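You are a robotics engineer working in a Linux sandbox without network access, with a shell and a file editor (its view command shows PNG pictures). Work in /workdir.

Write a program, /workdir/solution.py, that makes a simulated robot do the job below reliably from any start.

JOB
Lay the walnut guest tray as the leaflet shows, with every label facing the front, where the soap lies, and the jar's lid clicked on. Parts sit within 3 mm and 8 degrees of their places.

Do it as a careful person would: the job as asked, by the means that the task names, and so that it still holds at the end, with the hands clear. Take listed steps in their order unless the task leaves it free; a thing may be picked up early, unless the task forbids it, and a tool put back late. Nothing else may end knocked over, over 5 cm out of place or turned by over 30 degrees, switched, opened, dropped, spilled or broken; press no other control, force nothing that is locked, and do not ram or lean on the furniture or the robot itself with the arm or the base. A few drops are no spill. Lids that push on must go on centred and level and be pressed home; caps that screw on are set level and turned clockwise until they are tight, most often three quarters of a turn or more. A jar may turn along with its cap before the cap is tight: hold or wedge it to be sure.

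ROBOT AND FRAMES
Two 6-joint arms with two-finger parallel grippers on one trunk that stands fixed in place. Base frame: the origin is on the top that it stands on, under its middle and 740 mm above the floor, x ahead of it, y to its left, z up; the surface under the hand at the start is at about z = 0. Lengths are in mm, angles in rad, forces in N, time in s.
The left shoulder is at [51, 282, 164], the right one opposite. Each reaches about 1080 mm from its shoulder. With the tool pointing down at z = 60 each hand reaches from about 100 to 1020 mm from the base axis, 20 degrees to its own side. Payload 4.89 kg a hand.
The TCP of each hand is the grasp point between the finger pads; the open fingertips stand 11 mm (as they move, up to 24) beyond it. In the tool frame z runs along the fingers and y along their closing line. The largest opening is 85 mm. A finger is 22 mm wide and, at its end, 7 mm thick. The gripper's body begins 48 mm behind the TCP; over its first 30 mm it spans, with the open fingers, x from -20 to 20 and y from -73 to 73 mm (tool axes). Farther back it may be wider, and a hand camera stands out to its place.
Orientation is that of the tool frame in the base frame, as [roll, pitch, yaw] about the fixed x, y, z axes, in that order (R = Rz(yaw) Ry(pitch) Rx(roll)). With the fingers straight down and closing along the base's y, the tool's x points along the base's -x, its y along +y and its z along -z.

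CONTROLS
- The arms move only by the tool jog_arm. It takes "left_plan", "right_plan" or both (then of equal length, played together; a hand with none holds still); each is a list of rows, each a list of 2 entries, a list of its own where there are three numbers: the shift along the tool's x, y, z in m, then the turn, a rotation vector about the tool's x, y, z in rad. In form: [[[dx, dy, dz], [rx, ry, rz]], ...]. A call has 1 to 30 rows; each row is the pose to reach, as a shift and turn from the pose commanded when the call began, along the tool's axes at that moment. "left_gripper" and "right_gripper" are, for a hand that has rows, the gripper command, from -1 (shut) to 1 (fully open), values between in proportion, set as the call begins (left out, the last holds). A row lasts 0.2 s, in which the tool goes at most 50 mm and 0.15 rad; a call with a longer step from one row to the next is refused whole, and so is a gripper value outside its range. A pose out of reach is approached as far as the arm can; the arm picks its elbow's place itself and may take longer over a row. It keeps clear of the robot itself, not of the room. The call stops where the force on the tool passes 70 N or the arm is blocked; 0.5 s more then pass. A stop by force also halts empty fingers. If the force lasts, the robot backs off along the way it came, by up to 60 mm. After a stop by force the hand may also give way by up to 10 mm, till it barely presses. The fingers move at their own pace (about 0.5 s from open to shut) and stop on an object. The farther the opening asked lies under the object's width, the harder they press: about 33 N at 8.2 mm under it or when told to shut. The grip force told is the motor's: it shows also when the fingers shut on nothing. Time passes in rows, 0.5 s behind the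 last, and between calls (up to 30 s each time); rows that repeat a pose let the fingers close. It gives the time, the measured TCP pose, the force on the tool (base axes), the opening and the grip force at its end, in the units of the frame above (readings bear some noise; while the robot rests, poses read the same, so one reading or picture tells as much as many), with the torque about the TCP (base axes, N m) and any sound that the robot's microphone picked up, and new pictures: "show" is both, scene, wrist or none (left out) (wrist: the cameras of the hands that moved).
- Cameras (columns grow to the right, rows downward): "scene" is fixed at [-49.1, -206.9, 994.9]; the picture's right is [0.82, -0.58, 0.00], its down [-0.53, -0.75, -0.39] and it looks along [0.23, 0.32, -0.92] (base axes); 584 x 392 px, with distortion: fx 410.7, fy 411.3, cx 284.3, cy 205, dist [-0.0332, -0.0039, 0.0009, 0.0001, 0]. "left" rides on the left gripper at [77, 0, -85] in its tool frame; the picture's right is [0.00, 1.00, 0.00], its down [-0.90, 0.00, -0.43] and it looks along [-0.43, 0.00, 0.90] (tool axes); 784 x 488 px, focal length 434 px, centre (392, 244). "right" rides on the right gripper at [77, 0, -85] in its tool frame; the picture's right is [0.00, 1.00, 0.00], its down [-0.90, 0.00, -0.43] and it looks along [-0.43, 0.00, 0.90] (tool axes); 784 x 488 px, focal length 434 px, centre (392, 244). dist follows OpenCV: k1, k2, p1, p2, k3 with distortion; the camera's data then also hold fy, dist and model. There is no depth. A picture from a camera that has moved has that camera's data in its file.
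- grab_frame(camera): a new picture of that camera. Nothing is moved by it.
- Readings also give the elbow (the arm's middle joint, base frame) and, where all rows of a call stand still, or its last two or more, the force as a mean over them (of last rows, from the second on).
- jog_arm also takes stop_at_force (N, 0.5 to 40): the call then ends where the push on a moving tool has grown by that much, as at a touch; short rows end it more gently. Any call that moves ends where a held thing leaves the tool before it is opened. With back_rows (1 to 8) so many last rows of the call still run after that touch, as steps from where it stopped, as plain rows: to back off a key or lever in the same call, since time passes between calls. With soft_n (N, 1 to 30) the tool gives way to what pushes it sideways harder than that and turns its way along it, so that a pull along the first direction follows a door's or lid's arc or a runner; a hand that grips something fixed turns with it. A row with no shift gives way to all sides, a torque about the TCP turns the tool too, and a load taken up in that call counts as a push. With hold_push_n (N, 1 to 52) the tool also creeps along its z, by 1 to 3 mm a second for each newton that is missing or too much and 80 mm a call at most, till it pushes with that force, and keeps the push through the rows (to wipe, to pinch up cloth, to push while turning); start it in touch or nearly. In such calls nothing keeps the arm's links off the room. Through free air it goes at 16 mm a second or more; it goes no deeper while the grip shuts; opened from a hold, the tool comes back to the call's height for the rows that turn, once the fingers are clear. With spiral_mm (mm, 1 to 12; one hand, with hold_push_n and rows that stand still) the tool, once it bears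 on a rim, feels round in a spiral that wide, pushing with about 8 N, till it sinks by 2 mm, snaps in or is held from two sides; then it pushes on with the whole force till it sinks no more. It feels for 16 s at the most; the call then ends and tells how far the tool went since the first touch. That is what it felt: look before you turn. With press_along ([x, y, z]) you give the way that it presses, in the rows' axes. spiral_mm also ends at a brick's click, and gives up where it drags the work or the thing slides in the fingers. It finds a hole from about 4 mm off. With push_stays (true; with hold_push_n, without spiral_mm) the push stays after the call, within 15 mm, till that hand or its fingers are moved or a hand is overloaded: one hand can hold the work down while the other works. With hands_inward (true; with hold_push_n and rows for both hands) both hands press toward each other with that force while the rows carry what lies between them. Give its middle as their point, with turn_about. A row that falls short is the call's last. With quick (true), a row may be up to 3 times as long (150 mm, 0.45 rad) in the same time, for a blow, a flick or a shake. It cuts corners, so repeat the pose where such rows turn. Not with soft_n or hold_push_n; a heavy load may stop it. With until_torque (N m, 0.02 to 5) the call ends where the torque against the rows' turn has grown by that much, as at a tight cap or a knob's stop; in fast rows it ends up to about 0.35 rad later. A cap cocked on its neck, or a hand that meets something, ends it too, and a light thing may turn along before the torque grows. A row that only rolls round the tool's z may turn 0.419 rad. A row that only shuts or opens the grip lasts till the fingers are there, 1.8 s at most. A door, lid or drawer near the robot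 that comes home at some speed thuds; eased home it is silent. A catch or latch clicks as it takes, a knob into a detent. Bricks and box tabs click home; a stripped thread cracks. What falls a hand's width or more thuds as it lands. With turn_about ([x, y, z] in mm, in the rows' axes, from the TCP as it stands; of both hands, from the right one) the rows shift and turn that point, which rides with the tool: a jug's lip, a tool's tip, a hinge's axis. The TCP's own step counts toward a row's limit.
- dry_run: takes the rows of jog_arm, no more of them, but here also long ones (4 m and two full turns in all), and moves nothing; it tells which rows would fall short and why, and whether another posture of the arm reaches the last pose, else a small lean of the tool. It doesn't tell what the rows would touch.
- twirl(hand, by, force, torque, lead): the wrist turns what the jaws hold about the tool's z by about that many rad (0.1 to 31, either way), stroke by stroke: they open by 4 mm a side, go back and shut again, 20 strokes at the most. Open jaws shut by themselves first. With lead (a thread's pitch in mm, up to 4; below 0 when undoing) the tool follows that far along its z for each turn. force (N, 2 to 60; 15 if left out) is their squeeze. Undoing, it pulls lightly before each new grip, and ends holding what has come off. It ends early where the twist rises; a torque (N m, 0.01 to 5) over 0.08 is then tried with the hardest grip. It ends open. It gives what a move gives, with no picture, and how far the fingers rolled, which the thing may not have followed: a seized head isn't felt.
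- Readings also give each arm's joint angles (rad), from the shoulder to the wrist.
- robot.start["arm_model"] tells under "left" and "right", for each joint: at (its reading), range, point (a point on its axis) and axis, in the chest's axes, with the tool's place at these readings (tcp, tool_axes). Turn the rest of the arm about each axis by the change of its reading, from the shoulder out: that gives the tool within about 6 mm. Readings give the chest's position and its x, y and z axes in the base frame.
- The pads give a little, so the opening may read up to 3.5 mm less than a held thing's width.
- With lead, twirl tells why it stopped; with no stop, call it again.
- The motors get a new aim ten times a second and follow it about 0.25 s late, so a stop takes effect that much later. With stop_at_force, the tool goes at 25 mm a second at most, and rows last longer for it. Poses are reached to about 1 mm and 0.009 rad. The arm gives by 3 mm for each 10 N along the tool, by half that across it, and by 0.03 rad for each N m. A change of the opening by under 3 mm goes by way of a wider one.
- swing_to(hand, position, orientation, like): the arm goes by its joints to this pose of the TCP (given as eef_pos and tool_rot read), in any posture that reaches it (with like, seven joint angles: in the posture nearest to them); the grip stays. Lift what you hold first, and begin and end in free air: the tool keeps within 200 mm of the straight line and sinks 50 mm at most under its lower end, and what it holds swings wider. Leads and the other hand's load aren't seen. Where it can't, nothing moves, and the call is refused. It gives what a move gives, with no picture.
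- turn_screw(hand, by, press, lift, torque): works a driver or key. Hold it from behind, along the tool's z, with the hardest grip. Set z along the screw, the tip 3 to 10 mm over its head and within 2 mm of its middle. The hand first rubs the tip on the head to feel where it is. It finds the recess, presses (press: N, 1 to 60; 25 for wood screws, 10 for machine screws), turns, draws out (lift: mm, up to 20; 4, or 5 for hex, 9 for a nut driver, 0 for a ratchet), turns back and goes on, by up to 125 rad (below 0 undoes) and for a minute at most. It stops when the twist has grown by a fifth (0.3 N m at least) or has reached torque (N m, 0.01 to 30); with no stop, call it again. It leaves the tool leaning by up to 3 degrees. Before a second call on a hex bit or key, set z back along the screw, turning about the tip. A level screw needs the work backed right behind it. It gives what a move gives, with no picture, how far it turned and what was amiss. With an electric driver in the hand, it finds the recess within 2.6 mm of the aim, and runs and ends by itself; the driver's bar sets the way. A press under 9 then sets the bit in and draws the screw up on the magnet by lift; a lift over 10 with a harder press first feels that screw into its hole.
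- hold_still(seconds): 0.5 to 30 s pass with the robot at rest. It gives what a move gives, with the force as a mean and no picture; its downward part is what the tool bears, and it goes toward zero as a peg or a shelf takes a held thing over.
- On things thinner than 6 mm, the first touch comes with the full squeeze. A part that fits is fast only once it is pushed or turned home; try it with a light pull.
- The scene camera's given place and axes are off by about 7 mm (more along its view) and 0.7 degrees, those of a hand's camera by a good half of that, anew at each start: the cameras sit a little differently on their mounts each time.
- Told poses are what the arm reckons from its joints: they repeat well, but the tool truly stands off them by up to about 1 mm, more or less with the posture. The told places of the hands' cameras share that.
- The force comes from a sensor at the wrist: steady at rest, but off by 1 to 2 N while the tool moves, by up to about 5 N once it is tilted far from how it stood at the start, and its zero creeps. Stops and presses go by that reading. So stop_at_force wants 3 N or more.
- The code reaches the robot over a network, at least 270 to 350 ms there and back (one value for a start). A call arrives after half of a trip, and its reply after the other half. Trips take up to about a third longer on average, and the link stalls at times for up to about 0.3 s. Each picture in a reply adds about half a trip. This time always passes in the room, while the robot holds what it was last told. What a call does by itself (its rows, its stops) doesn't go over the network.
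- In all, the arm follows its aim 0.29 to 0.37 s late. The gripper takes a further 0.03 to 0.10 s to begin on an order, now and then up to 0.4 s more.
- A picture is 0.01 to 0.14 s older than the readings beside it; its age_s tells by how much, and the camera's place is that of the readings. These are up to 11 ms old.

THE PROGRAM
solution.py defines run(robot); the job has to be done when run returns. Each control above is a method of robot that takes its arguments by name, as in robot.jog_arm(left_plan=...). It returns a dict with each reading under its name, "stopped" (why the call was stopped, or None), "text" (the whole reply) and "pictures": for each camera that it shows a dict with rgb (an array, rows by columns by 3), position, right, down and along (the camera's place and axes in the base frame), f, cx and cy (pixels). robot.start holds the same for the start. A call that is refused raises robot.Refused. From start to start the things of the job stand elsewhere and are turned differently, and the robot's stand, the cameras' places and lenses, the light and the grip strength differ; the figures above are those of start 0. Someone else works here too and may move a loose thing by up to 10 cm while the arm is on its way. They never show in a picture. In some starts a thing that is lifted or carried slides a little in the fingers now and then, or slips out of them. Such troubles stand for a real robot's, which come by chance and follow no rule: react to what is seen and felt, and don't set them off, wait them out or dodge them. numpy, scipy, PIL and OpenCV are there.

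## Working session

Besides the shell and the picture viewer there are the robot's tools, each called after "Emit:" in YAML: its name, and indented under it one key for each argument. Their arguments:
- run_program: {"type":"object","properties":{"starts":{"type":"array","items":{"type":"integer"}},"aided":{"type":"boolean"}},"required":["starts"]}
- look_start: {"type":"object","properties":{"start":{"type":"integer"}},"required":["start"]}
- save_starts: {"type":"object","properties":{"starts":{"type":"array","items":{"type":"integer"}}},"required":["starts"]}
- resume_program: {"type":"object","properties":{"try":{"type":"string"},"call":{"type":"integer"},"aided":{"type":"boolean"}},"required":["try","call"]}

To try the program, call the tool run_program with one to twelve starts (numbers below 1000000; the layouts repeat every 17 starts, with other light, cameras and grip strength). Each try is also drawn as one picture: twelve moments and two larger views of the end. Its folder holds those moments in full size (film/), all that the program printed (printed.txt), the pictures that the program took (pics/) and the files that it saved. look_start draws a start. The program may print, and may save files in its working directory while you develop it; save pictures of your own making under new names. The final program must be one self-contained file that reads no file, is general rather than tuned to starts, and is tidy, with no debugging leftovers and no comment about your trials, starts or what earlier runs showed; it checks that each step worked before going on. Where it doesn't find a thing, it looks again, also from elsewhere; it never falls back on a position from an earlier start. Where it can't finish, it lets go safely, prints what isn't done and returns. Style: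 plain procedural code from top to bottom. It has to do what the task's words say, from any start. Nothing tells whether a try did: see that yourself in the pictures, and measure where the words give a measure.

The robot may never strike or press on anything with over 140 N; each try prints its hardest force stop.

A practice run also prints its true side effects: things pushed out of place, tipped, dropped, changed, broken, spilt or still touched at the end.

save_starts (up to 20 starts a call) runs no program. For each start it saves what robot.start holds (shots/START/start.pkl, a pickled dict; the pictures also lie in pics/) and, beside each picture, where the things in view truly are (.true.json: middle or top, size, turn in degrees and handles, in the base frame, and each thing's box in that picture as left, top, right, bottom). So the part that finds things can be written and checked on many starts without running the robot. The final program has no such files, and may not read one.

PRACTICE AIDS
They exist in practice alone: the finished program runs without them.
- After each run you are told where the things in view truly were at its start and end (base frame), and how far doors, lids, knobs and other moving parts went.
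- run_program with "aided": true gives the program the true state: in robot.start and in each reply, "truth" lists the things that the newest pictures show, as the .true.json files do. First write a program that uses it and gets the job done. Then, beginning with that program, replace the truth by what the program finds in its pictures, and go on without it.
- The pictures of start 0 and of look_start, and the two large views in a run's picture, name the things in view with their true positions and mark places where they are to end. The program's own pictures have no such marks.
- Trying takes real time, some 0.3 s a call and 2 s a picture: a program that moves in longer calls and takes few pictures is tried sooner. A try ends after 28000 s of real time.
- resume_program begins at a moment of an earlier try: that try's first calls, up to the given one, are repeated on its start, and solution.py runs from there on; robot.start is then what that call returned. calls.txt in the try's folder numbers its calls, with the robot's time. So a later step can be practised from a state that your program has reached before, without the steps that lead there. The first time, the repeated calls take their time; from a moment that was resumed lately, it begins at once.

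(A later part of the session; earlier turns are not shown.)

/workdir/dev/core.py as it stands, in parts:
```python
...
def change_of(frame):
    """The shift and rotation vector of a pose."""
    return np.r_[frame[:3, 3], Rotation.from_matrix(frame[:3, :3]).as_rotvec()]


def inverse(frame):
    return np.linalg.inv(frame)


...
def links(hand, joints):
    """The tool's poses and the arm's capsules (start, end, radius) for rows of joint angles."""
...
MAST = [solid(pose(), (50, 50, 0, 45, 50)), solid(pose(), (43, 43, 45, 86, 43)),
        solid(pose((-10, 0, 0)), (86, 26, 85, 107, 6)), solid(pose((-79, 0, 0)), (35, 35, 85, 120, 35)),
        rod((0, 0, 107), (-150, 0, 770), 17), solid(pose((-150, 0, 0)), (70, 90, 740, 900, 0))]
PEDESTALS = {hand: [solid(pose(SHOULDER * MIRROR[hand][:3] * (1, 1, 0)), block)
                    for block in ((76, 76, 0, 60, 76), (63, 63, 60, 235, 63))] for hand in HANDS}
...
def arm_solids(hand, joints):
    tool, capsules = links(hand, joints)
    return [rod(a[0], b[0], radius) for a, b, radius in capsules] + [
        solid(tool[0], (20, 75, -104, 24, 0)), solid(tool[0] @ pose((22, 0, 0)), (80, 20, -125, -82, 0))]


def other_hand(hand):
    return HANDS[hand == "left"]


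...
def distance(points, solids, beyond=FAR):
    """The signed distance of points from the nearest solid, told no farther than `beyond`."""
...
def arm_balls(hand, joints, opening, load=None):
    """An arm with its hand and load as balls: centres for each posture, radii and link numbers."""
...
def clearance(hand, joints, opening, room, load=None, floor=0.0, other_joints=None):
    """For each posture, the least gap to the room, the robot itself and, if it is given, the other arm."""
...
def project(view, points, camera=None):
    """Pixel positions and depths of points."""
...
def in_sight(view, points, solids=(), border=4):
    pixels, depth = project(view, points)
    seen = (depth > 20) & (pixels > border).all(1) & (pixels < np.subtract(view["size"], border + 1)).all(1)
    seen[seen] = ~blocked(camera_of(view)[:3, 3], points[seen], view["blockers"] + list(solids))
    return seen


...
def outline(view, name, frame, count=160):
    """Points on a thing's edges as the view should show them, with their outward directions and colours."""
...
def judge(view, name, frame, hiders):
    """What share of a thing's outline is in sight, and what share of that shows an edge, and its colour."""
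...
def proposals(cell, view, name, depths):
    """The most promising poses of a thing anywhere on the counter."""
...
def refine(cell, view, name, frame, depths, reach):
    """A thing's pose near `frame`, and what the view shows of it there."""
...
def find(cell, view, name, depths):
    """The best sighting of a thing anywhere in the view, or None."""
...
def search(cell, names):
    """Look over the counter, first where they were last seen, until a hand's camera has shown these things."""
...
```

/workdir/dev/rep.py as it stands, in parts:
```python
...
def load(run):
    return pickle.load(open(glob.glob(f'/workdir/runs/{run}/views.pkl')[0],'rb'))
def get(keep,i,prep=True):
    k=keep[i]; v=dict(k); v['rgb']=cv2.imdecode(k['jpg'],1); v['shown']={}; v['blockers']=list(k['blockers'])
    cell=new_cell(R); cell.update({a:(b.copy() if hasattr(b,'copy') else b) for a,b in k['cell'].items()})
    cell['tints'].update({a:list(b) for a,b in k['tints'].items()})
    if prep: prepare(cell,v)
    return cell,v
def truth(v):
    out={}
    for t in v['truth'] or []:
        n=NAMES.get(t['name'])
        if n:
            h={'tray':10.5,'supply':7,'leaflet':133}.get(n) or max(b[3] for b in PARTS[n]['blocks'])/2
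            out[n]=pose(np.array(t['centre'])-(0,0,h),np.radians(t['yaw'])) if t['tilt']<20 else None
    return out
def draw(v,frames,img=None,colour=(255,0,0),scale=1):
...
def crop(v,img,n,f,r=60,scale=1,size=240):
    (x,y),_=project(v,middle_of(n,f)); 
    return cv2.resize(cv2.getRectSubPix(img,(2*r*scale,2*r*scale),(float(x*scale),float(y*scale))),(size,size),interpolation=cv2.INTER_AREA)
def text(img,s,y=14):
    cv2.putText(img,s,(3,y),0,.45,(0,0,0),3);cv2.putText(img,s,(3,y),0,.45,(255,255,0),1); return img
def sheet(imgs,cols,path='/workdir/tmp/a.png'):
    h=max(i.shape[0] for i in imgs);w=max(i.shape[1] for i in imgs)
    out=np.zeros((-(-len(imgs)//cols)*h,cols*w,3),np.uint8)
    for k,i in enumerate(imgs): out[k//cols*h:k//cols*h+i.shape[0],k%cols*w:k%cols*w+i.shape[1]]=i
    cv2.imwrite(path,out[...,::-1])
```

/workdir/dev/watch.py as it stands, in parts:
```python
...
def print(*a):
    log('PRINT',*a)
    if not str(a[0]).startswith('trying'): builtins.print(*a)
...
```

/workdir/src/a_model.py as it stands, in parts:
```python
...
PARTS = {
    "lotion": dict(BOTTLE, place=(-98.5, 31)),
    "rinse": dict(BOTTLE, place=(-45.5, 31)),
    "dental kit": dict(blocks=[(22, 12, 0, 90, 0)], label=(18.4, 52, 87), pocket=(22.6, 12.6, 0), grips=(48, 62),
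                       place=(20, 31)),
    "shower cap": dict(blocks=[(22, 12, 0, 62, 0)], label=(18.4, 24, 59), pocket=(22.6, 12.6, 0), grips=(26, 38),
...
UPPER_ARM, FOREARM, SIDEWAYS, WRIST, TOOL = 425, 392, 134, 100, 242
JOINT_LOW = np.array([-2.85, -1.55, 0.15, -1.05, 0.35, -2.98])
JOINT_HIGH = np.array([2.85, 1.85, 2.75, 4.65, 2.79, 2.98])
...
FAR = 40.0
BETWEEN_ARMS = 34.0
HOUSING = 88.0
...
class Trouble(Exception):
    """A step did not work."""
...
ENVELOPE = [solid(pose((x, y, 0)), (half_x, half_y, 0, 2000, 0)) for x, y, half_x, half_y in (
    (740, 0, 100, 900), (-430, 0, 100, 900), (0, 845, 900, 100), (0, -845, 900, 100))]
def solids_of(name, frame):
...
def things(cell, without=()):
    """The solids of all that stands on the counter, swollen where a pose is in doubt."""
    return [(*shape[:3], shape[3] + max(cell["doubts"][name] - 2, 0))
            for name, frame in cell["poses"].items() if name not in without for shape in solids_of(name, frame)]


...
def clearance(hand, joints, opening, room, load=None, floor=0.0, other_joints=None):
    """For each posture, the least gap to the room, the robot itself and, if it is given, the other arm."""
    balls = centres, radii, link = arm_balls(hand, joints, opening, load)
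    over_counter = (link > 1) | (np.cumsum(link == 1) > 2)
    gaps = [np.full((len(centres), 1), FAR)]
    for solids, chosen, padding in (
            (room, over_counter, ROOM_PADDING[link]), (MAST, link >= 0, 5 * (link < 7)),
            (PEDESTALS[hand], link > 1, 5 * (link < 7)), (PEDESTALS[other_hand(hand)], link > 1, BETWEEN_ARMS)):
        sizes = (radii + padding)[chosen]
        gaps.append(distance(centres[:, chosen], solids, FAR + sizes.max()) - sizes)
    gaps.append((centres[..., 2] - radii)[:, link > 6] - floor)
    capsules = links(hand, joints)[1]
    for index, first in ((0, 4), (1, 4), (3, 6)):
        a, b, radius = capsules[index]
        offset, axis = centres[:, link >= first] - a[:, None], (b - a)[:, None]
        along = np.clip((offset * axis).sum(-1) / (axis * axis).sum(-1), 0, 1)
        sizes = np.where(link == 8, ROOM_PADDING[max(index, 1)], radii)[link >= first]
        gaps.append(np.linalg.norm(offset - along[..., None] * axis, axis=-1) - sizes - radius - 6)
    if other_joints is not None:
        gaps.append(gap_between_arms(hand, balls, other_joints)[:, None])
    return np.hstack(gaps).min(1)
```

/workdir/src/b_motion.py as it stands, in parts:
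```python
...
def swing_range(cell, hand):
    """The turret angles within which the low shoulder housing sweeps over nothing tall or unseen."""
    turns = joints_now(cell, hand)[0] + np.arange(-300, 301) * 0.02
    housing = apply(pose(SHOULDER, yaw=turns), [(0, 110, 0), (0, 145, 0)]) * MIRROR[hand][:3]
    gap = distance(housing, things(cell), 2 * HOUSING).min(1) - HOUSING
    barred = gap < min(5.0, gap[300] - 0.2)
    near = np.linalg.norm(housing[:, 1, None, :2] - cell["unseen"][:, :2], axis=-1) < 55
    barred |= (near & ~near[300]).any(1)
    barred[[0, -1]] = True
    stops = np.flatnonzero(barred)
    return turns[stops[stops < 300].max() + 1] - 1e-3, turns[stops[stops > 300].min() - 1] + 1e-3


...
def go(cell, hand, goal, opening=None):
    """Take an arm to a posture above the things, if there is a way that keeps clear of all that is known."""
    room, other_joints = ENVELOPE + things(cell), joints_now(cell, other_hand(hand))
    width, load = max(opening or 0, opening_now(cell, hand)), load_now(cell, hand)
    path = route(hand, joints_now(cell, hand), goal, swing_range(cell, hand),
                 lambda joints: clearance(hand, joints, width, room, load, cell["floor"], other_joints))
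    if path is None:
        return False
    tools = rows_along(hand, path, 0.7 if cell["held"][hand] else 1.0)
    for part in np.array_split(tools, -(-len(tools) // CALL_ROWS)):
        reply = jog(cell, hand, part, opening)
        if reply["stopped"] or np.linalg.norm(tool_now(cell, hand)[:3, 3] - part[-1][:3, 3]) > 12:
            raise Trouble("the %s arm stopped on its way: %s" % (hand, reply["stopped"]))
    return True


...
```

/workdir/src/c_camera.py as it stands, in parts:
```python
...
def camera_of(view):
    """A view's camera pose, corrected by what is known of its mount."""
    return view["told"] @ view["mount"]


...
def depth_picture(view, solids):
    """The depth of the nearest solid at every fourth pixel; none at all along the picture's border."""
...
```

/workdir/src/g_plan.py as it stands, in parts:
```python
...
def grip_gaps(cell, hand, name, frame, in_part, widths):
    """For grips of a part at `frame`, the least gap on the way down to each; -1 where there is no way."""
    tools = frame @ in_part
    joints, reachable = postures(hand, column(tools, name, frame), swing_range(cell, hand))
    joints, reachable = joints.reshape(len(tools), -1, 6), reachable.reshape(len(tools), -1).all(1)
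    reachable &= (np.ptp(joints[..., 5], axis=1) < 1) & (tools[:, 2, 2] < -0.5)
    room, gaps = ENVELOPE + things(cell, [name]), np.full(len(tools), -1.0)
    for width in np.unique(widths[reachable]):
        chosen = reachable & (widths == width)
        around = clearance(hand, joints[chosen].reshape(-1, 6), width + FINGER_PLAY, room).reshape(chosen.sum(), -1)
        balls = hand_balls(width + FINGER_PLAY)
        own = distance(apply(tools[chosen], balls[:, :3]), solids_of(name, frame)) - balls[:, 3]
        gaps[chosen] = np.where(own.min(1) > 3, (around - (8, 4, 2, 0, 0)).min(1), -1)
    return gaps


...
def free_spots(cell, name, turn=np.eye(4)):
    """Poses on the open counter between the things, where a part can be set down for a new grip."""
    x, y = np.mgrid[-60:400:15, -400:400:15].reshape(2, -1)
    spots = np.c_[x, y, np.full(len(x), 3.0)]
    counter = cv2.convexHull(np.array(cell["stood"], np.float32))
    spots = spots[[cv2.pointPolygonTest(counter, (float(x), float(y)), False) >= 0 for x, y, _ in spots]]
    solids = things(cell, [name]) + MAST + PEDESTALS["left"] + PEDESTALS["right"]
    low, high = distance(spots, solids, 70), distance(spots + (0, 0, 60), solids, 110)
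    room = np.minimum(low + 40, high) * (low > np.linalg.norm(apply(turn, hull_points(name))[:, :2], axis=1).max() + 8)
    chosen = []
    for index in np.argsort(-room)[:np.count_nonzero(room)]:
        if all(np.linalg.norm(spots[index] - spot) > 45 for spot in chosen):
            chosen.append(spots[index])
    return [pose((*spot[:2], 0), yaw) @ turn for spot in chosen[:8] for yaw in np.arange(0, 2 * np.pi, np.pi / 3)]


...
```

```bash
cd /workdir; cat > tmp/t2.py <<'E'
import sys; sys.path.insert(0,'dev')
from rep import *
import collections
out=pickle.load(open('runs/016_start0/probe.pkl','rb'))
for o in out[:6]: print(o[3][:420].replace('\n',' | '))
print(collections.Counter(r for o in out for r in set(re.findall(r'row \d+: ([^;)]*)',o[3]))))
E
python tmp/t2.py
```

```text
left hand would fall short: row 30 (row 30: the arm would meet the robot's body; short by 11.0 mm and 0.017 rad; no clear posture reaches the last pose from here; it does with the tool turned by [-0.052, 0.192, -0.175] rad about the base axes)
right hand would fall short: row 19, 20, 21, 22, 23, 24, 25, 26, 27, 28, 29, 30 (row 19: the arm would meet the other arm; short by 11.0 mm and 0.017 rad; no clear posture reaches the last pose from here; it does with the tool turned by [0.332, -0.297, -0.279] rad about the base axes)
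left hand would fall short: row 29, 30 (row 29: the arm would meet the robot's body; short by 9.0 mm and 0.017 rad; no clear posture reaches the last pose from here)
right hand would fall short: row 27, 28, 29, 30 (row 27: the arm would meet the robot's body; short by 13.0 mm and 0.017 rad; no clear posture reaches the last pose from here; it does with the tool turned by [0.035, -0.209, -0.157] rad about the base axes)
every row is in reach
every row is in reach
Counter({"the arm would meet the robot's body": 181, 'the arm would meet the other arm': 112, 'joint 6 at its end (1 is at the shoulder': 33, 'joint 1 at its end (1 is at the shoulder': 5, "the arm can't take that pose from this posture": 5, 'joint 3 at its end (1 is at the shoulder': 3})
```

```bash
cd /workdir; cat > tmp/t2.py <<'E'
import sys; sys.path.insert(0,'dev')
from rep import *
import collections
out=pickle.load(open('runs/016_start0/probe.pkl','rb'))
def comps(hand,q,oj):
    c,r,link=arm_balls(hand,q,85); res={}
    for nm,sol,ch in [(f'mast{i}',[s],link>=0) for i,s in enumerate(MAST)]+[('ped',PEDESTALS[hand],link>1),('oped',PEDESTALS[other_hand(hand)],link>1),('other',arm_solids(other_hand(hand),oj),link>=0)]:
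        d=distance(c[:,ch],sol,300)[0]-r[ch]; res[nm]=(d.min(),link[ch][d.argmin()],c[0,ch][d.argmin()],r[ch][d.argmin()])
    caps=links(hand,q)[1]
    for index,first in ((0,4),(1,4),(3,6)):
        a,b,radius=caps[index]; ch=link>=first
        off,ax=c[:,ch]-a[:,None],(b-a)[:,None]
        al=np.clip((off*ax).sum(-1)/(ax*ax).sum(-1),0,1)
        d=(np.linalg.norm(off-al[...,None]*ax,axis=-1)-r[ch]-radius)[0]; res[f'self{index}']=(d.min(),link[ch][d.argmin()],c[0,ch][d.argmin()],r[ch][d.argmin()])
    return res
rows=[]
for hand,path,oj,t in out:
    m=re.search(r'\(row (\d+): ([^;]*); short by ([\d.]+) mm and ([\d.]+)',t)
    if not m: continue
    k=int(m[1])-1
    if k==0: continue
    T=links(hand,path[k-1:k+1])[0]; step=np.linalg.norm(T[1,:3,3]-T[0,:3,3])
    q=path[k]+(path[k-1]-path[k])*min(float(m[3])/step,1)
    res=comps(hand,q,oj); why=m[2]
    if 'body' in why: res.pop('other')
    nm=min(res,key=lambda n:res[n][0]) if 'other' not in why else 'other'
    rows.append((why[-12:],nm,res[nm],clearance(hand,q,85,[],None,-100,oj)[0],q,hand))
g=collections.defaultdict(list)
for r in rows: g[r[0],r[1],int(r[2][1])].append(r)
for k,v in sorted(g.items()):
    print(k,len(v),'raw gap',np.percentile([x[2][0] for x in v],[0,50,90,100]).round(),'clearance max',np.max([x[3] for x in v]).round())
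print()
for r in sorted(rows,key=lambda r:-r[3])[:40]: print(r[0],r[1],round(r[2][0]),r[2][1],r[2][2].round(),round(r[3]),r[4],r[5])
E
python tmp/t2.py
```

```text
('he other arm', 'other', 4) 4 raw gap [-20.  -6.  10.  12.] clearance max -22.0
('he other arm', 'other', 5) 12 raw gap [-16.  -4.  19.  30.] clearance max -4.0
('he other arm', 'other', 6) 25 raw gap [-38.  -4.  26.  38.] clearance max 4.0
('he other arm', 'other', 7) 71 raw gap [-31.  17.  37.  40.] clearance max 6.0
('he shoulder)', 'mast4', 5) 1 raw gap [2. 2. 2. 2.] clearance max -3.0
('he shoulder)', 'mast4', 6) 2 raw gap [ 5. 17. 27. 30.] clearance max 25.0
('he shoulder)', 'mast4', 7) 3 raw gap [19. 44. 53. 55.] clearance max 36.0
('he shoulder)', 'mast5', 5) 3 raw gap [-73.   2.  58.  72.] clearance max 36.0
('he shoulder)', 'mast5', 6) 4 raw gap [-25.  10.  45.  58.] clearance max 36.0
('he shoulder)', 'mast5', 7) 4 raw gap [30. 42. 47. 47.] clearance max 36.0
('he shoulder)', 'oped', 7) 1 raw gap [54. 54. 54. 54.] clearance max 20.0
('he shoulder)', 'other', 5) 2 raw gap [ 4. 30. 52. 57.] clearance max 23.0
('he shoulder)', 'other', 6) 2 raw gap [37. 44. 51. 52.] clearance max 18.0
('he shoulder)', 'other', 7) 3 raw gap [50. 54. 69. 73.] clearance max 36.0
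('he shoulder)', 'ped', 7) 1 raw gap [52. 52. 52. 52.] clearance max 36.0
('he shoulder)', 'self3', 6) 6 raw gap [65. 72. 79. 81.] clearance max 36.0
('he shoulder)', 'self3', 7) 9 raw gap [-32.   6.  36.  55.] clearance max 27.0
("robot's body", 'mast1', 7) 1 raw gap [-3. -3. -3. -3.] clearance max -3.0
("robot's body", 'mast2', 7) 4 raw gap [-13.  -8.   0.   3.] clearance max 3.0
("robot's body", 'mast4', 4) 1 raw gap [-11. -11. -11. -11.] clearance max -16.0
("robot's body", 'mast4', 5) 22 raw gap [-10.  -7.  -2.   7.] clearance max -2.0
("robot's body", 'mast4', 6) 9 raw gap [-7. -5. -1. -0.] clearance max -5.0
("robot's body", 'mast4', 7) 92 raw gap [-11.  -3.   0.  44.] clearance max 36.0
("robot's body", 'mast5', 4) 1 raw gap [-13. -13. -13. -13.] clearance max -18.0
("robot's body", 'mast5', 5) 5 raw gap [-46. -14.  10.  24.] clearance max 13.0
("robot's body", 'mast5', 6) 8 raw gap [-55. -13.  -6.  -6.] clearance max -11.0
("robot's body", 'mast5', 7) 13 raw gap [-43. -29.   7.  32.] clearance max 28.0
("robot's body", 'ped', 7) 2 raw gap [10. 14. 17. 18.] clearance max 18.0
("robot's body", 'self0', 7) 11 raw gap [ 5. 22. 26. 26.] clearance max 20.0
("robot's body", 'self1', 7) 1 raw gap [27. 27. 27. 27.] clearance max 21.0
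("robot's body", 'self3', 7) 11 raw gap [-34.   0.   4.  23.] clearance max 17.0
('this posture', 'self3', 7) 5 raw gap [-10.   5.  23.  25.] clearance max 19.0

he shoulder) mast5 47 7 [-21.  25. 718.] 36 [ 1.28 -0.27  1.27  1.47  1.47 -1.88] left
he shoulder) self3 65 6 [308. 255. 355.] 36 [ 1.1   0.61  1.15  1.56  2.18 -2.2 ] right
he shoulder) self3 81 6 [188.   7. 287.] 36 [ 0.97  0.3   2.27  3.1   1.58 -2.37] right
he shoulder) self3 71 6 [ 74. 135. 540.] 36 [ 1.35  0.12  1.45  1.6   2.04 -1.91] right
he shoulder) mast5 58 6 [ 16. 115. 860.] 36 [ 1.25 -0.24  1.02  0.61  1.73 -1.91] left
he shoulder) mast5 38 7 [-36.  99. 836.] 36 [ 1.25 -0.28  0.71  0.99  1.42 -1.85] left
he shoulder) ped 52 7 [  34. -317.  269.] 36 [ 0.93 -0.78  2.2   1.04  1.62 -2.37] right
he shoulder) self3 67 6 [155. -22. 741.] 36 [ 1.16  0.04  0.94  0.99  2.14 -2.12] left
he shoulder) self3 76 6 [ 309. -206.  475.] 36 [ 1.    0.51  1.37  2.36  1.17 -2.1 ] left
he shoulder) self3 73 6 [ 341. -203.  476.] 36 [ 0.97  0.54  1.33  2.36  0.93 -2.06] left
robot's body mast4 44 7 [  6. -22. 417.] 36 [ 1.14 -0.43  2.12  2.07  1.28 -2.06] right
he shoulder) other 73 7 [228. 107. 683.] 36 [ 0.94 -0.06  1.19  1.57  0.87 -2.17] right
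he shoulder) mast5 47 7 [-39. 140. 738.] 36 [ 1.48 -0.37  1.19  1.2   1.97 -1.84] left
robot's body mast4 42 7 [  1. -11. 381.] 36 [ 0.94 -0.75  2.32  2.07  0.95 -2.02] left
he shoulder) mast4 55 7 [ 29. -20. 335.] 36 [ 1.24 -0.33  1.89  1.38  1.66 -2.11] right
he shoulder) mast4 44 7 [ 43. -14. 267.] 36 [ 1.03 -0.1   2.42  2.86  1.03 -2.02] left
he shoulder) mast5 72 5 [ 25. 135. 756.] 36 [ 1.21 -0.29  1.4   1.4   1.7  -2.  ] left
he shoulder) mast5 30 7 [-45. 103. 729.] 30 [ 1.34 -0.16  0.77  0.44  1.49 -1.89] left
robot's body mast5 32 7 [-131. -131.  736.] 28 [ 1.36 -0.11  0.71  0.06  1.04 -2.11] right
he shoulder) self3 55 7 [354.  52. 651.] 27 [ 0.88  0.2   0.92  0.96  2.28 -2.31] left
he shoulder) self3 31 7 [   8. -573.  647.] 25 [ 1.48 -0.84  1.17 -0.2   1.68 -1.74] right
he shoulder) mast4 30 6 [-31.  12. 637.] 25 [ 1.45 -0.17  1.63  1.36  2.08 -1.82] right
robot's body mast4 24 7 [ -9.  -6. 410.] 24 [ 1.33 -0.04  1.65  1.26  1.59 -1.95] left
he shoulder) other 57 5 [ 142. -177.  249.] 23 [ 1.21  0.67  1.68  2.88  2.12 -2.24] left
robot's body self1 27 7 [ -85. -413.  269.] 21 [ 1.59 -0.78  2.23  0.9   1.61  2.23] right
he shoulder) self3 26 7 [ -30. -551.  743.] 20 [ 1.49 -0.59  0.83 -0.21  1.72  2.44] right
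he shoulder) other 54 7 [ 121. -179.  188.] 20 [ 1.19  0.09  2.08  2.52  1.55 -2.08] left
he shoulder) oped 54 7 [ 180. -409.  166.] 20 [ 1.15  0.81  0.88  1.57  1.3  -2.13] left
he shoulder) self3 26 7 [ -87. -596.  755.] 20 [ 0.93 -0.8   0.77  0.12  1.92 -1.25] right
robot's body self0 26 7 [  31. -282.  235.] 20 [ 0.6  -0.67  2.28  1.1   1.53 -2.03] right
robot's body self0 26 7 [ 33. 279. 204.] 20 [ 0.77 -0.7   2.35  1.29  1.6   1.62] left
this posture self3 25 7 [-36. 487. 687.] 19 [ 1.22 -0.54  0.97  0.02  1.74 -1.95] left
he shoulder) mast4 19 7 [ -9. -24. 360.] 19 [ 1.41 -0.35  2.19  2.27  1.88 -1.92] right
robot's body self0 25 7 [ 139. -299.  229.] 19 [-0.15 -0.66  2.29  1.14  1.54 -1.97] right
robot's body mast4 34 7 [ -5. -16. 367.] 19 [ 1.43  0.18  1.3   1.09  1.62 -1.73] left
robot's body self0 24 7 [125. 296. 156.] 18 [ 0.22 -0.68  2.48  1.44  1.54 -2.45] left
he shoulder) other 52 6 [ 156. -151.  557.] 18 [ 1.16  0.22  1.55  2.14  1.87 -2.2 ] left
robot's body ped 18 7 [141. 395. 210.] 18 [-0.09 -0.72  2.36  1.16  2.16 -0.15] left
robot's body self0 23 7 [ 166. -285.  226.] 17 [-0.31 -0.71  2.31  1.17  1.49 -1.23] right
robot's body self3 23 7 [   9. -374.  810.] 17 [-0.41 -0.51  0.75  0.3   2.24 -1.79] right
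```

```bash
cd /workdir; python - <<'E'
s=open('tmp/t2.py').read()
s=s.replace("    if k==0: continue\n","    if k==0: continue\n    T0=links(hand,[2*path[0]-path[1]])[0][0]\n    if max(np.linalg.norm(change_of(inverse(T0)@t)[3:]) for t in links(hand,path[:k+1])[0])>2.9: continue\n")
s=s.replace("for r in sorted(rows,key=lambda r:-r[3])[:40]","for r in sorted([r for r in rows if r[1][:4] in('self','ped') or r[3]>0],key=lambda r:(r[1],-r[3]))[:60]")
open('tmp/t2.py','w').write(s)
E
python tmp/t2.py
```

```text
('he other arm', 'other', 4) 3 raw gap [-20.   7.  11.  12.] clearance max -22.0
('he other arm', 'other', 5) 11 raw gap [-16.  -6.  17.  19.] clearance max -15.0
('he other arm', 'other', 6) 23 raw gap [-38.  -5.  26.  38.] clearance max 4.0
('he other arm', 'other', 7) 62 raw gap [-3. 17. 37. 40.] clearance max 6.0
('he shoulder)', 'self3', 7) 7 raw gap [-32.   1.  26.  26.] clearance max 20.0
("robot's body", 'mast1', 7) 1 raw gap [-3. -3. -3. -3.] clearance max -3.0
("robot's body", 'mast2', 7) 4 raw gap [-13.  -8.   0.   3.] clearance max 3.0
("robot's body", 'mast4', 5) 20 raw gap [-9. -7. -1.  7.] clearance max -2.0
("robot's body", 'mast4', 6) 9 raw gap [-7. -5. -1. -0.] clearance max -5.0
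("robot's body", 'mast4', 7) 84 raw gap [-11.  -3.  -0.   2.] clearance max 2.0
("robot's body", 'mast5', 4) 1 raw gap [-13. -13. -13. -13.] clearance max -18.0
("robot's body", 'mast5', 5) 4 raw gap [-46. -21. -13. -13.] clearance max -18.0
("robot's body", 'mast5', 6) 4 raw gap [-41. -13. -10.  -9.] clearance max -14.0
("robot's body", 'mast5', 7) 8 raw gap [-43. -30. -21.  -5.] clearance max -5.0
("robot's body", 'ped', 7) 2 raw gap [10. 14. 17. 18.] clearance max 18.0
("robot's body", 'self0', 7) 11 raw gap [ 5. 22. 26. 26.] clearance max 20.0
("robot's body", 'self1', 7) 1 raw gap [27. 27. 27. 27.] clearance max 21.0
("robot's body", 'self3', 7) 10 raw gap [-34.  -0.   6.  23.] clearance max 17.0

robot's body mast2 3 7 [86.  7. 92.] 3 [ 0.9   0.13  2.32  2.15  0.83 -0.11] left
robot's body mast4 2 7 [-45.  34. 396.] 2 [ 1.24 -0.09  1.85  1.4   1.18  0.48] left
robot's body mast4 2 7 [-29. -19. 284.] 2 [ 1.27 -0.16  1.86  1.61  1.42  0.05] left
robot's body mast4 2 7 [-48.  39. 326.] 2 [ 1.35 -0.23  2.29  2.59  1.63  1.76] right
robot's body mast4 0 7 [-69. -25. 446.] 0 [1.38 0.13 1.3  1.1  1.28 1.74] left
robot's body mast4 0 7 [-56. -26. 345.] 0 [ 1.43 -0.12  1.95  2.07  1.62 -0.51] left
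robot's body mast4 0 7 [  5.  11. 164.] 0 [1.25 0.2  1.82 1.5  1.26 0.68] left
robot's body mast4 0 7 [ 13.   6. 163.] 0 [ 0.93 -0.1   2.47  2.52  1.02 -0.88] left
he other arm other 40 7 [  1. 204. 531.] 6 [1.44 0.36 0.79 0.86 1.71 1.23] right
he other arm other 40 7 [ -1. 204. 546.] 6 [ 1.25  0.26  0.77  0.94  1.06 -1.42] right
he other arm other 40 7 [  -1. -232.  523.] 6 [ 1.36  0.12  1.1   1.49  1.29 -1.18] left
he other arm other 39 7 [ -31. -196.  536.] 5 [1.34 0.39 0.8  0.82 1.33 0.02] left
he other arm other 38 6 [  41. -227.  565.] 4 [1.37 0.34 1.15 1.04 2.14 1.13] left
he other arm other 38 7 [ -31. -197.  536.] 4 [1.24 0.05 1.29 1.44 1.07 0.72] left
he other arm other 37 7 [-18. 185. 549.] 3 [1.47 0.03 1.34 1.73 1.83 0.58] right
he other arm other 37 7 [  19. -239.  544.] 3 [1.41 0.24 1.08 1.52 1.99 1.99] left
he other arm other 36 7 [  13. -274.  557.] 2 [ 1.25  0.13  1.14  1.65  1.06 -1.51] left
he other arm other 36 7 [   1. -224.  578.] 2 [1.23 0.08 1.2  1.56 1.15 0.65] left
he other arm other 35 6 [ -22. -166.  542.] 1 [1.5  0.22 1.37 1.09 0.98 1.36] left
he other arm other 35 7 [  39. -256.  441.] 1 [ 1.3   0.17  1.23  1.61  1.23 -0.95] left
robot's body ped 18 7 [141. 395. 210.] 18 [-0.09 -0.72  2.36  1.16  2.16 -0.15] left
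robot's body ped 10 7 [119. 414. 249.] 10 [-0.12 -0.67  2.31  1.03  1.93 -2.26] left
robot's body self0 26 7 [  31. -282.  235.] 20 [ 0.6  -0.67  2.28  1.1   1.53 -2.03] right
robot's body self0 26 7 [ 33. 279. 204.] 20 [ 0.77 -0.7   2.35  1.29  1.6   1.62] left
robot's body self0 25 7 [ 139. -299.  229.] 19 [-0.15 -0.66  2.29  1.14  1.54 -1.97] right
robot's body self0 24 7 [125. 296. 156.] 18 [ 0.22 -0.68  2.48  1.44  1.54 -2.45] left
robot's body self0 23 7 [ 166. -285.  226.] 17 [-0.31 -0.71  2.31  1.17  1.49 -1.23] right
robot's body self0 22 7 [ -69. -289.  234.] 16 [ 1.16 -0.82  2.53  1.13  1.05  2.16] right
robot's body self0 22 7 [ 87. 255. 224.] 16 [ 0.21 -0.67  2.31  1.14  1.4  -1.87] left
robot's body self0 18 7 [  95. -221.  188.] 12 [ 0.19 -0.77  2.42  1.34  1.37  1.85] right
robot's body self0 18 7 [ 88. 299. 196.] 12 [ 0.42 -0.76  2.36  1.2   1.54  0.26] left
robot's body self0 15 7 [130. 357. 190.] 9 [ 0.07 -0.55  2.39  1.27  1.96 -0.94] left
robot's body self0 5 7 [194. 260. 208.] -1 [-0.41 -0.55  2.67  1.54  1.05 -0.06] left
robot's body self1 27 7 [ -85. -413.  269.] 21 [ 1.59 -0.78  2.23  0.9   1.61  2.23] right
he shoulder) self3 26 7 [ -30. -551.  743.] 20 [ 1.49 -0.59  0.83 -0.21  1.72  2.44] right
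he shoulder) self3 26 7 [ -87. -596.  755.] 20 [ 0.93 -0.8   0.77  0.12  1.92 -1.25] right
robot's body self3 23 7 [   9. -374.  810.] 17 [-0.41 -0.51  0.75  0.3   2.24 -1.79] right
he shoulder) self3 6 7 [-226.  429.  673.] 0 [ 0.23 -0.72  0.83 -0.34  1.88  1.53] left
robot's body self3 4 7 [  17. -459.  723.] -2 [ 0.8  -0.49  0.93  0.05  2.05  0.84] right
he shoulder) self3 1 7 [  -6. -637.  750.] -5 [ 1.58 -0.66  0.79 -0.17  1.69 -0.65] right
robot's body self3 1 7 [  -7. -471.  659.] -5 [ 0.85 -0.64  1.27  0.1   2.2   1.78] right
robot's body self3 0 7 [-38. 394. 742.] -6 [ 0.27 -0.4   0.69 -0.06  2.01 -1.38] left
robot's body self3 0 7 [  53. -392.  728.] -6 [ 0.44 -0.33  0.86  0.04  1.97  1.05] right
robot's body self3 0 7 [  17. -539.  704.] -6 [ 1.65 -0.53  0.96 -0.07  1.95  1.6 ] right
robot's body self3 -1 7 [-44. 499. 687.] -7 [ 0.88 -0.62  1.02  0.01  1.93  1.2 ] left
robot's body self3 -4 7 [  24. -408.  803.] -10 [-0.34 -0.49  0.87 -0.05  2.12 -1.05] right
he shoulder) self3 -9 7 [ -21. -655.  735.] -15 [ 1.48 -0.76  0.95 -0.17  1.95 -0.32] right
robot's body self3 -24 7 [-134.  430.  764.] -30 [ 0.28 -0.68  0.97 -0.19  2.16 -0.17] left
he shoulder) self3 -26 7 [-156.  484.  650.] -32 [ 0.4  -0.67  0.92 -0.24  2.1   2.18] left
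he shoulder) self3 -32 7 [ -35. -660.  758.] -38 [ 1.32 -0.7   0.82 -0.43  1.91 -0.76] right
robot's body self3 -34 7 [  -2. -483.  819.] -40 [ 1.16 -0.44  0.76 -0.15  2.16 -0.36] right
```

```bash
cd /workdir; python - <<'E'
import re
def sub(f,a,b,n=1):
    s=open(f).read(); assert s.count(a)>=1,(f,a); open(f,'w').write(s.replace(a,b) if n==0 else s.replace(a,b,n))
A='src/a_model.py'
sub(A,'JOINT_LOW = np.array([-2.85, -1.55, 0.15, -1.05, 0.35, -2.98])','JOINT_LOW = np.array([-2.85, -1.55, 0.55, 0.15, 0.35, -2.98])')
sub(A,'BETWEEN_ARMS = 34.0','BETWEEN_ARMS, WITHIN_ARM = 38.0, 26.0')
sub(A,'''    """The solids of all that stands on the counter, swollen where a pose is in doubt."""
    return [(*shape[:3], shape[3] + max(cell["doubts"][name] - 2, 0))
            for name, frame in cell["poses"].items() if name not in without for shape in solids_of(name, frame)]
''','''    """The solids of all that stands on the counter."""
    return [shape for name, frame in cell["poses"].items() if name not in without for shape in solids_of(name, frame)]


def room_of(cell, without=()):
    """The solids that an arm keeps clear of, swollen where a pose is in doubt."""
    return ENVELOPE + [(*shape[:3], shape[3] + max(cell["doubts"][name] - 2, 0))
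                       for name, frame in cell["poses"].items() if name not in without for shape in solids_of(name, frame)]
''')
sub(A,'(PEDESTALS[hand], link > 1, 5 * (link < 7))','(PEDESTALS[hand], link > 1, 18 * (link < 8))')
sub(A,'ROOM_PADDING[max(index, 1)], radii)[link >= first]','ROOM_PADDING[max(index, 1)], radii + WITHIN_ARM)[link >= first]')
sub(A,'- sizes - radius - 6)','- sizes - radius)')
B='src/b_motion.py'
sub(B,'distance(housing, things(cell), 2 * HOUSING)','distance(housing, room_of(cell), 2 * HOUSING)')
sub(B,'ENVELOPE + things(cell), joints_now','room_of(cell), joints_now')
sub(B,'''            raise Trouble("the %s arm stopped on its way: %s" % (hand, reply["stopped"]))''','''            return False''')
sub('src/c_camera.py','ENVELOPE + things(cell)','room_of(cell)')
sub('src/g_plan.py','ENVELOPE + things(cell, [name])','room_of(cell, [name])')
sub('src/g_plan.py','solids = things(cell, [name]) + MAST','solids = room_of(cell, [name]) + MAST')
E
python dev/build.py dev/watch.py; cat > tmp/t1.py <<'E'
import sys; sys.path.insert(0,'dev')
from rep import *
imgs=[]
run,n=sys.argv[1:3]
keep=load(run)
for i in range(len(keep)):
    cell,v=get(keep,i); T=truth(v)
    if T.get(n) is None: continue
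    f=T[n]
    depths=np.minimum(depth_picture(v,v['blockers']),depth_picture(v,things(cell,[n])))
    s=refine(cell,v,n,f,depths,30)
    pr=proposals(cell,v,n,depths)
    print(run,i,v['camera'],np.array(judge(v,n,s['fitted'],things(cell,[n]))),s['shown'],[round(np.linalg.norm((p-f)[:2,3])) for p in pr],round(np.linalg.norm(camera_of(v)[:3,3]-f[:3,3])),find(cell,v,n,depths) is not None)
    imgs.append(text(crop(v,draw(v,{n:s['fitted']},scale=3),n,f,40,3,200) if n in PARTS else cv2.resize(draw(v,{n:s['fitted']},scale=3),(588,366),interpolation=cv2.INTER_AREA),f'{i}'))
sheet(imgs[:6 if n not in PARTS else 28],7 if n in PARTS else 2)
E
python tmp/t1.py 015_start0 lid | cut -c12-; python tmp/t1.py 015_start12 leaflet
```

```text
0 scene [1.   0.91 0.93] True [8, 384, 341, 363] 1044 True
1 scene [1.   0.9  0.92] True [2, 14] 1044 True
2 left [1.   0.94 0.76] True [4, 14] 576 True
3 right [1.   0.98 0.75] True [24] 731 False
4 right [0.39 0.85 0.  ] False [] 759 False
5 right [1.   0.95 0.69] True [2, 16] 519 True
6 left [0.24 0.97 0.87] False [21, 18] 549 False
7 right [0.92 0.97 0.97] True [5, 14, 342, 338] 319 True
8 left [1.   0.91 0.74] True [7] 655 True
9 right [0.75 0.94 0.92] True [5, 24, 17, 191] 471 True
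10 left [0.81 0.94 0.75] True [23, 22] 738 True
11 right [1.   0.93 0.69] True [4, 4, 14, 14] 648 True
12 right [1.   0.89 0.9 ] True [2, 2, 14, 15] 547 True
13 right [0.52 0.84 0.87] True [4, 4, 15, 15] 555 False
14 right [0.57 0.62 0.02] False [] 854 False
15 left [1.   0.85 0.66] True [] 769 False
16 left [0.74 0.38 0.  ] False [25, 21, 30, 30] 666 False
015_start12 12 left [0.46 0.49 0.85] False [36, 261, 116, 68] 434 False
015_start12 13 right [0.39 0.99 0.83] False [368, 4, 83, 13] 510 False
015_start12 14 right [0.38 1.   0.84] False [51, 30, 71, 68] 524 False
```

View /workdir/tmp/a.png

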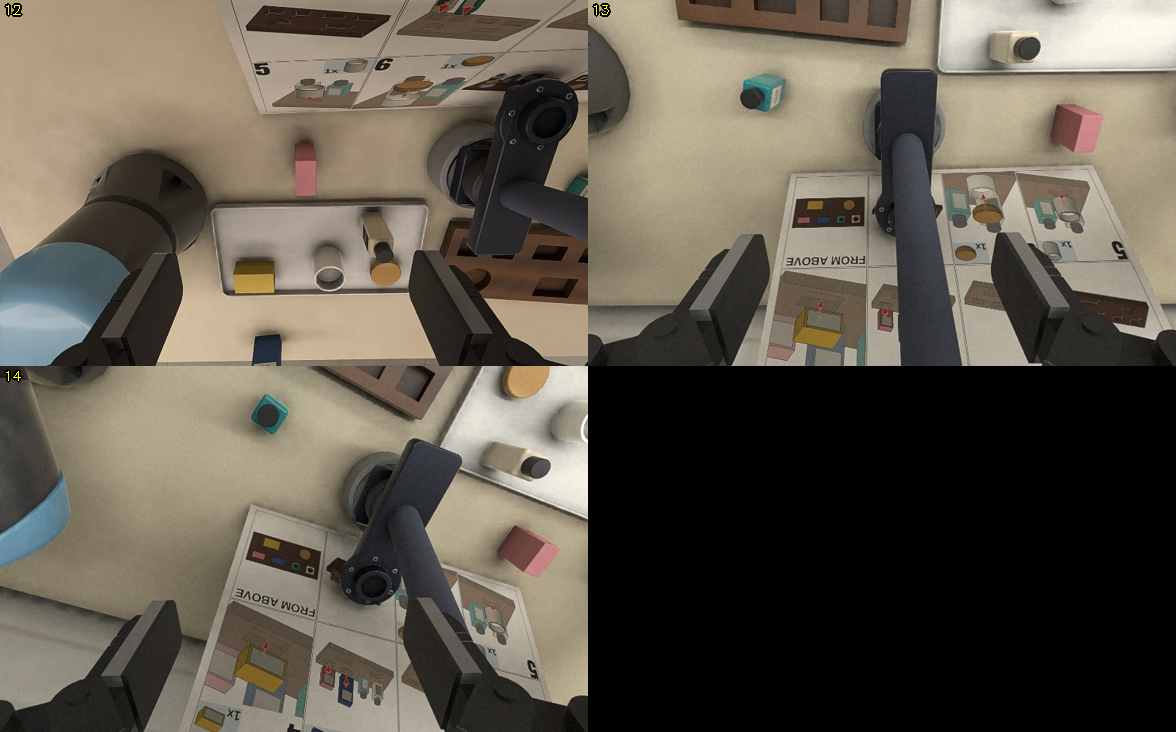

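```bash
cd /workdir; cat > tmp/t3.py <<'E'
import sys; sys.path.insert(0,'dev')
from rep import *
keep=load('015_start12'); n='leaflet'
f=truth(keep[13])[n]; imgs=[]
for i in (0,1):
    cell,v=get(keep,i)
    depths=np.minimum(depth_picture(v,v['blockers']),depth_picture(v,things(cell,[n])))
    s=refine(cell,v,n,f,depths,30)
    pr=proposals(cell,v,n,depths)
    print(np.array(judge(v,n,s['fitted'],things(cell,[n]))),s['shown'],change_of(inverse(f)@s['fitted']))
    for p in pr:
        r=refine(cell,v,n,p,depths,19); print('  ',change_of(inverse(f)@p),np.array(judge(v,n,r['fitted'],things(cell,[n]))))
    img=draw(v,{n:f},scale=2,colour=(0,255,0)); 
    for p in outline(v,n,s['fitted'],200)[0]:
        ok=in_sight(v,p[None],things(cell,[n]))[0]; x,y=project(v,p)[0]; cv2.circle(img,(int(2*x+1),int(2*y+1)),2,(255,0,0) if ok else (0,0,255),-1)
    imgs.append(img[:400])
sheet(imgs,1)
E
python tmp/t3.py
```

```text
[0.63 0.98 0.8 ] True [15.6  -4.4  -5.84  0.    0.   -0.  ]
   [-458.51 -426.06    0.      0.      0.     -1.28] [0.57 0.16 0.43]
   [  33.79 -642.69    0.      0.      0.     -0.04] [0.43 0.88 0.32]
   [   1.51 -658.13    0.     -0.     -0.     -3.13] [0.48 0.82 0.32]
   [158.06  59.25   0.     0.     0.     1.4 ] [0.69 0.59 0.6 ]
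[0.63 0.98 0.76] True [15.74 -4.15 -6.15  0.01  0.   -0.  ]
   [318.03  56.46   0.     0.     0.    -0.15] [0.51 0.58 0.6 ]
   [ -78.47 -656.73    0.     -0.     -0.     -3.13] [0.58 0.7  0.39]
   [158.06  59.25   0.     0.     0.     1.4 ] [0.69 0.6  0.56]
   [-222.45 -654.22    0.     -0.     -0.     -3.13] [0.63 0.63 0.46]
```

View /workdir/tmp/a.png

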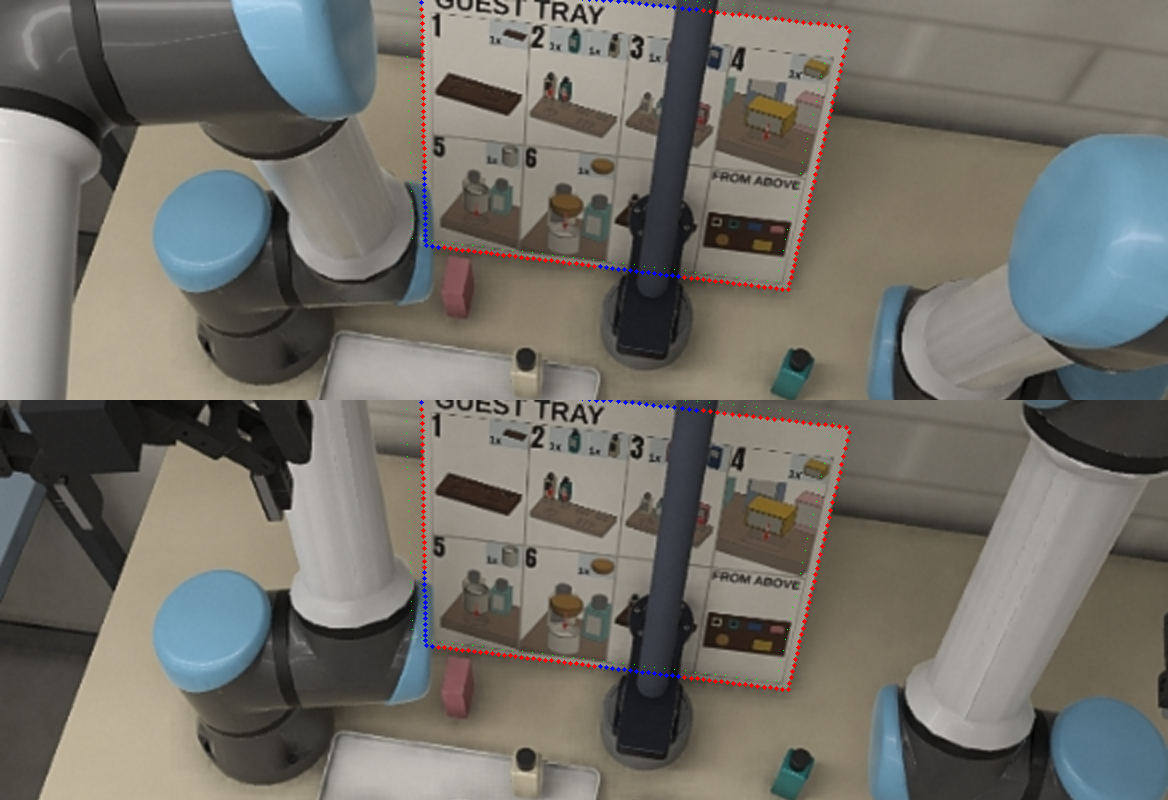

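Emit:
save_starts:
  starts: [29,46,63,80,97,17,18,19,20,21,22,23,24,25,26,27,28,30,31,32]

```text
shots/29: start.pkl, pics/000_scene.true.json, pics/000_right.true.json, pics/000_left.true.json
shots/46: start.pkl, pics/000_scene.true.json, pics/000_right.true.json, pics/000_left.true.json
shots/63: start.pkl, pics/000_scene.true.json, pics/000_right.true.json, pics/000_left.true.json
shots/80: start.pkl, pics/000_scene.true.json, pics/000_right.true.json, pics/000_left.true.json
shots/97: start.pkl, pics/000_scene.true.json, pics/000_right.true.json, pics/000_left.true.json
shots/17: start.pkl, pics/000_scene.true.json, pics/000_right.true.json, pics/000_left.true.json
shots/18: start.pkl, pics/000_scene.true.json, pics/000_right.true.json, pics/000_left.true.json
shots/19: start.pkl, pics/000_scene.true.json, pics/000_right.true.json, pics/000_left.true.json
shots/20: start.pkl, pics/000_scene.true.json, pics/000_right.true.json, pics/000_left.true.json
shots/21: start.pkl, pics/000_scene.true.json, pics/000_right.true.json, pics/000_left.true.json
shots/22: start.pkl, pics/000_scene.true.json, pics/000_right.true.json, pics/000_left.true.json
shots/23: start.pkl, pics/000_scene.true.json, pics/000_right.true.json, pics/000_left.true.json
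shots/24: start.pkl, pics/000_scene.true.json, pics/000_right.true.json, pics/000_left.true.json
shots/25: start.pkl, pics/000_scene.true.json, pics/000_right.true.json, pics/000_left.true.json
shots/26: start.pkl, pics/000_scene.true.json, pics/000_right.true.json, pics/000_left.true.json
shots/27: start.pkl, pics/000_scene.true.json, pics/000_right.true.json, pics/000_left.true.json
shots/28: start.pkl, pics/000_scene.true.json, pics/000_right.true.json, pics/000_left.true.json
shots/30: start.pkl, pics/000_scene.true.json, pics/000_right.true.json, pics/000_left.true.json
shots/31: start.pkl, pics/000_scene.true.json, pics/000_right.true.json, pics/000_left.true.json
shots/32: start.pkl, pics/000_scene.true.json, pics/000_right.true.json, pics/000_left.true.json
```

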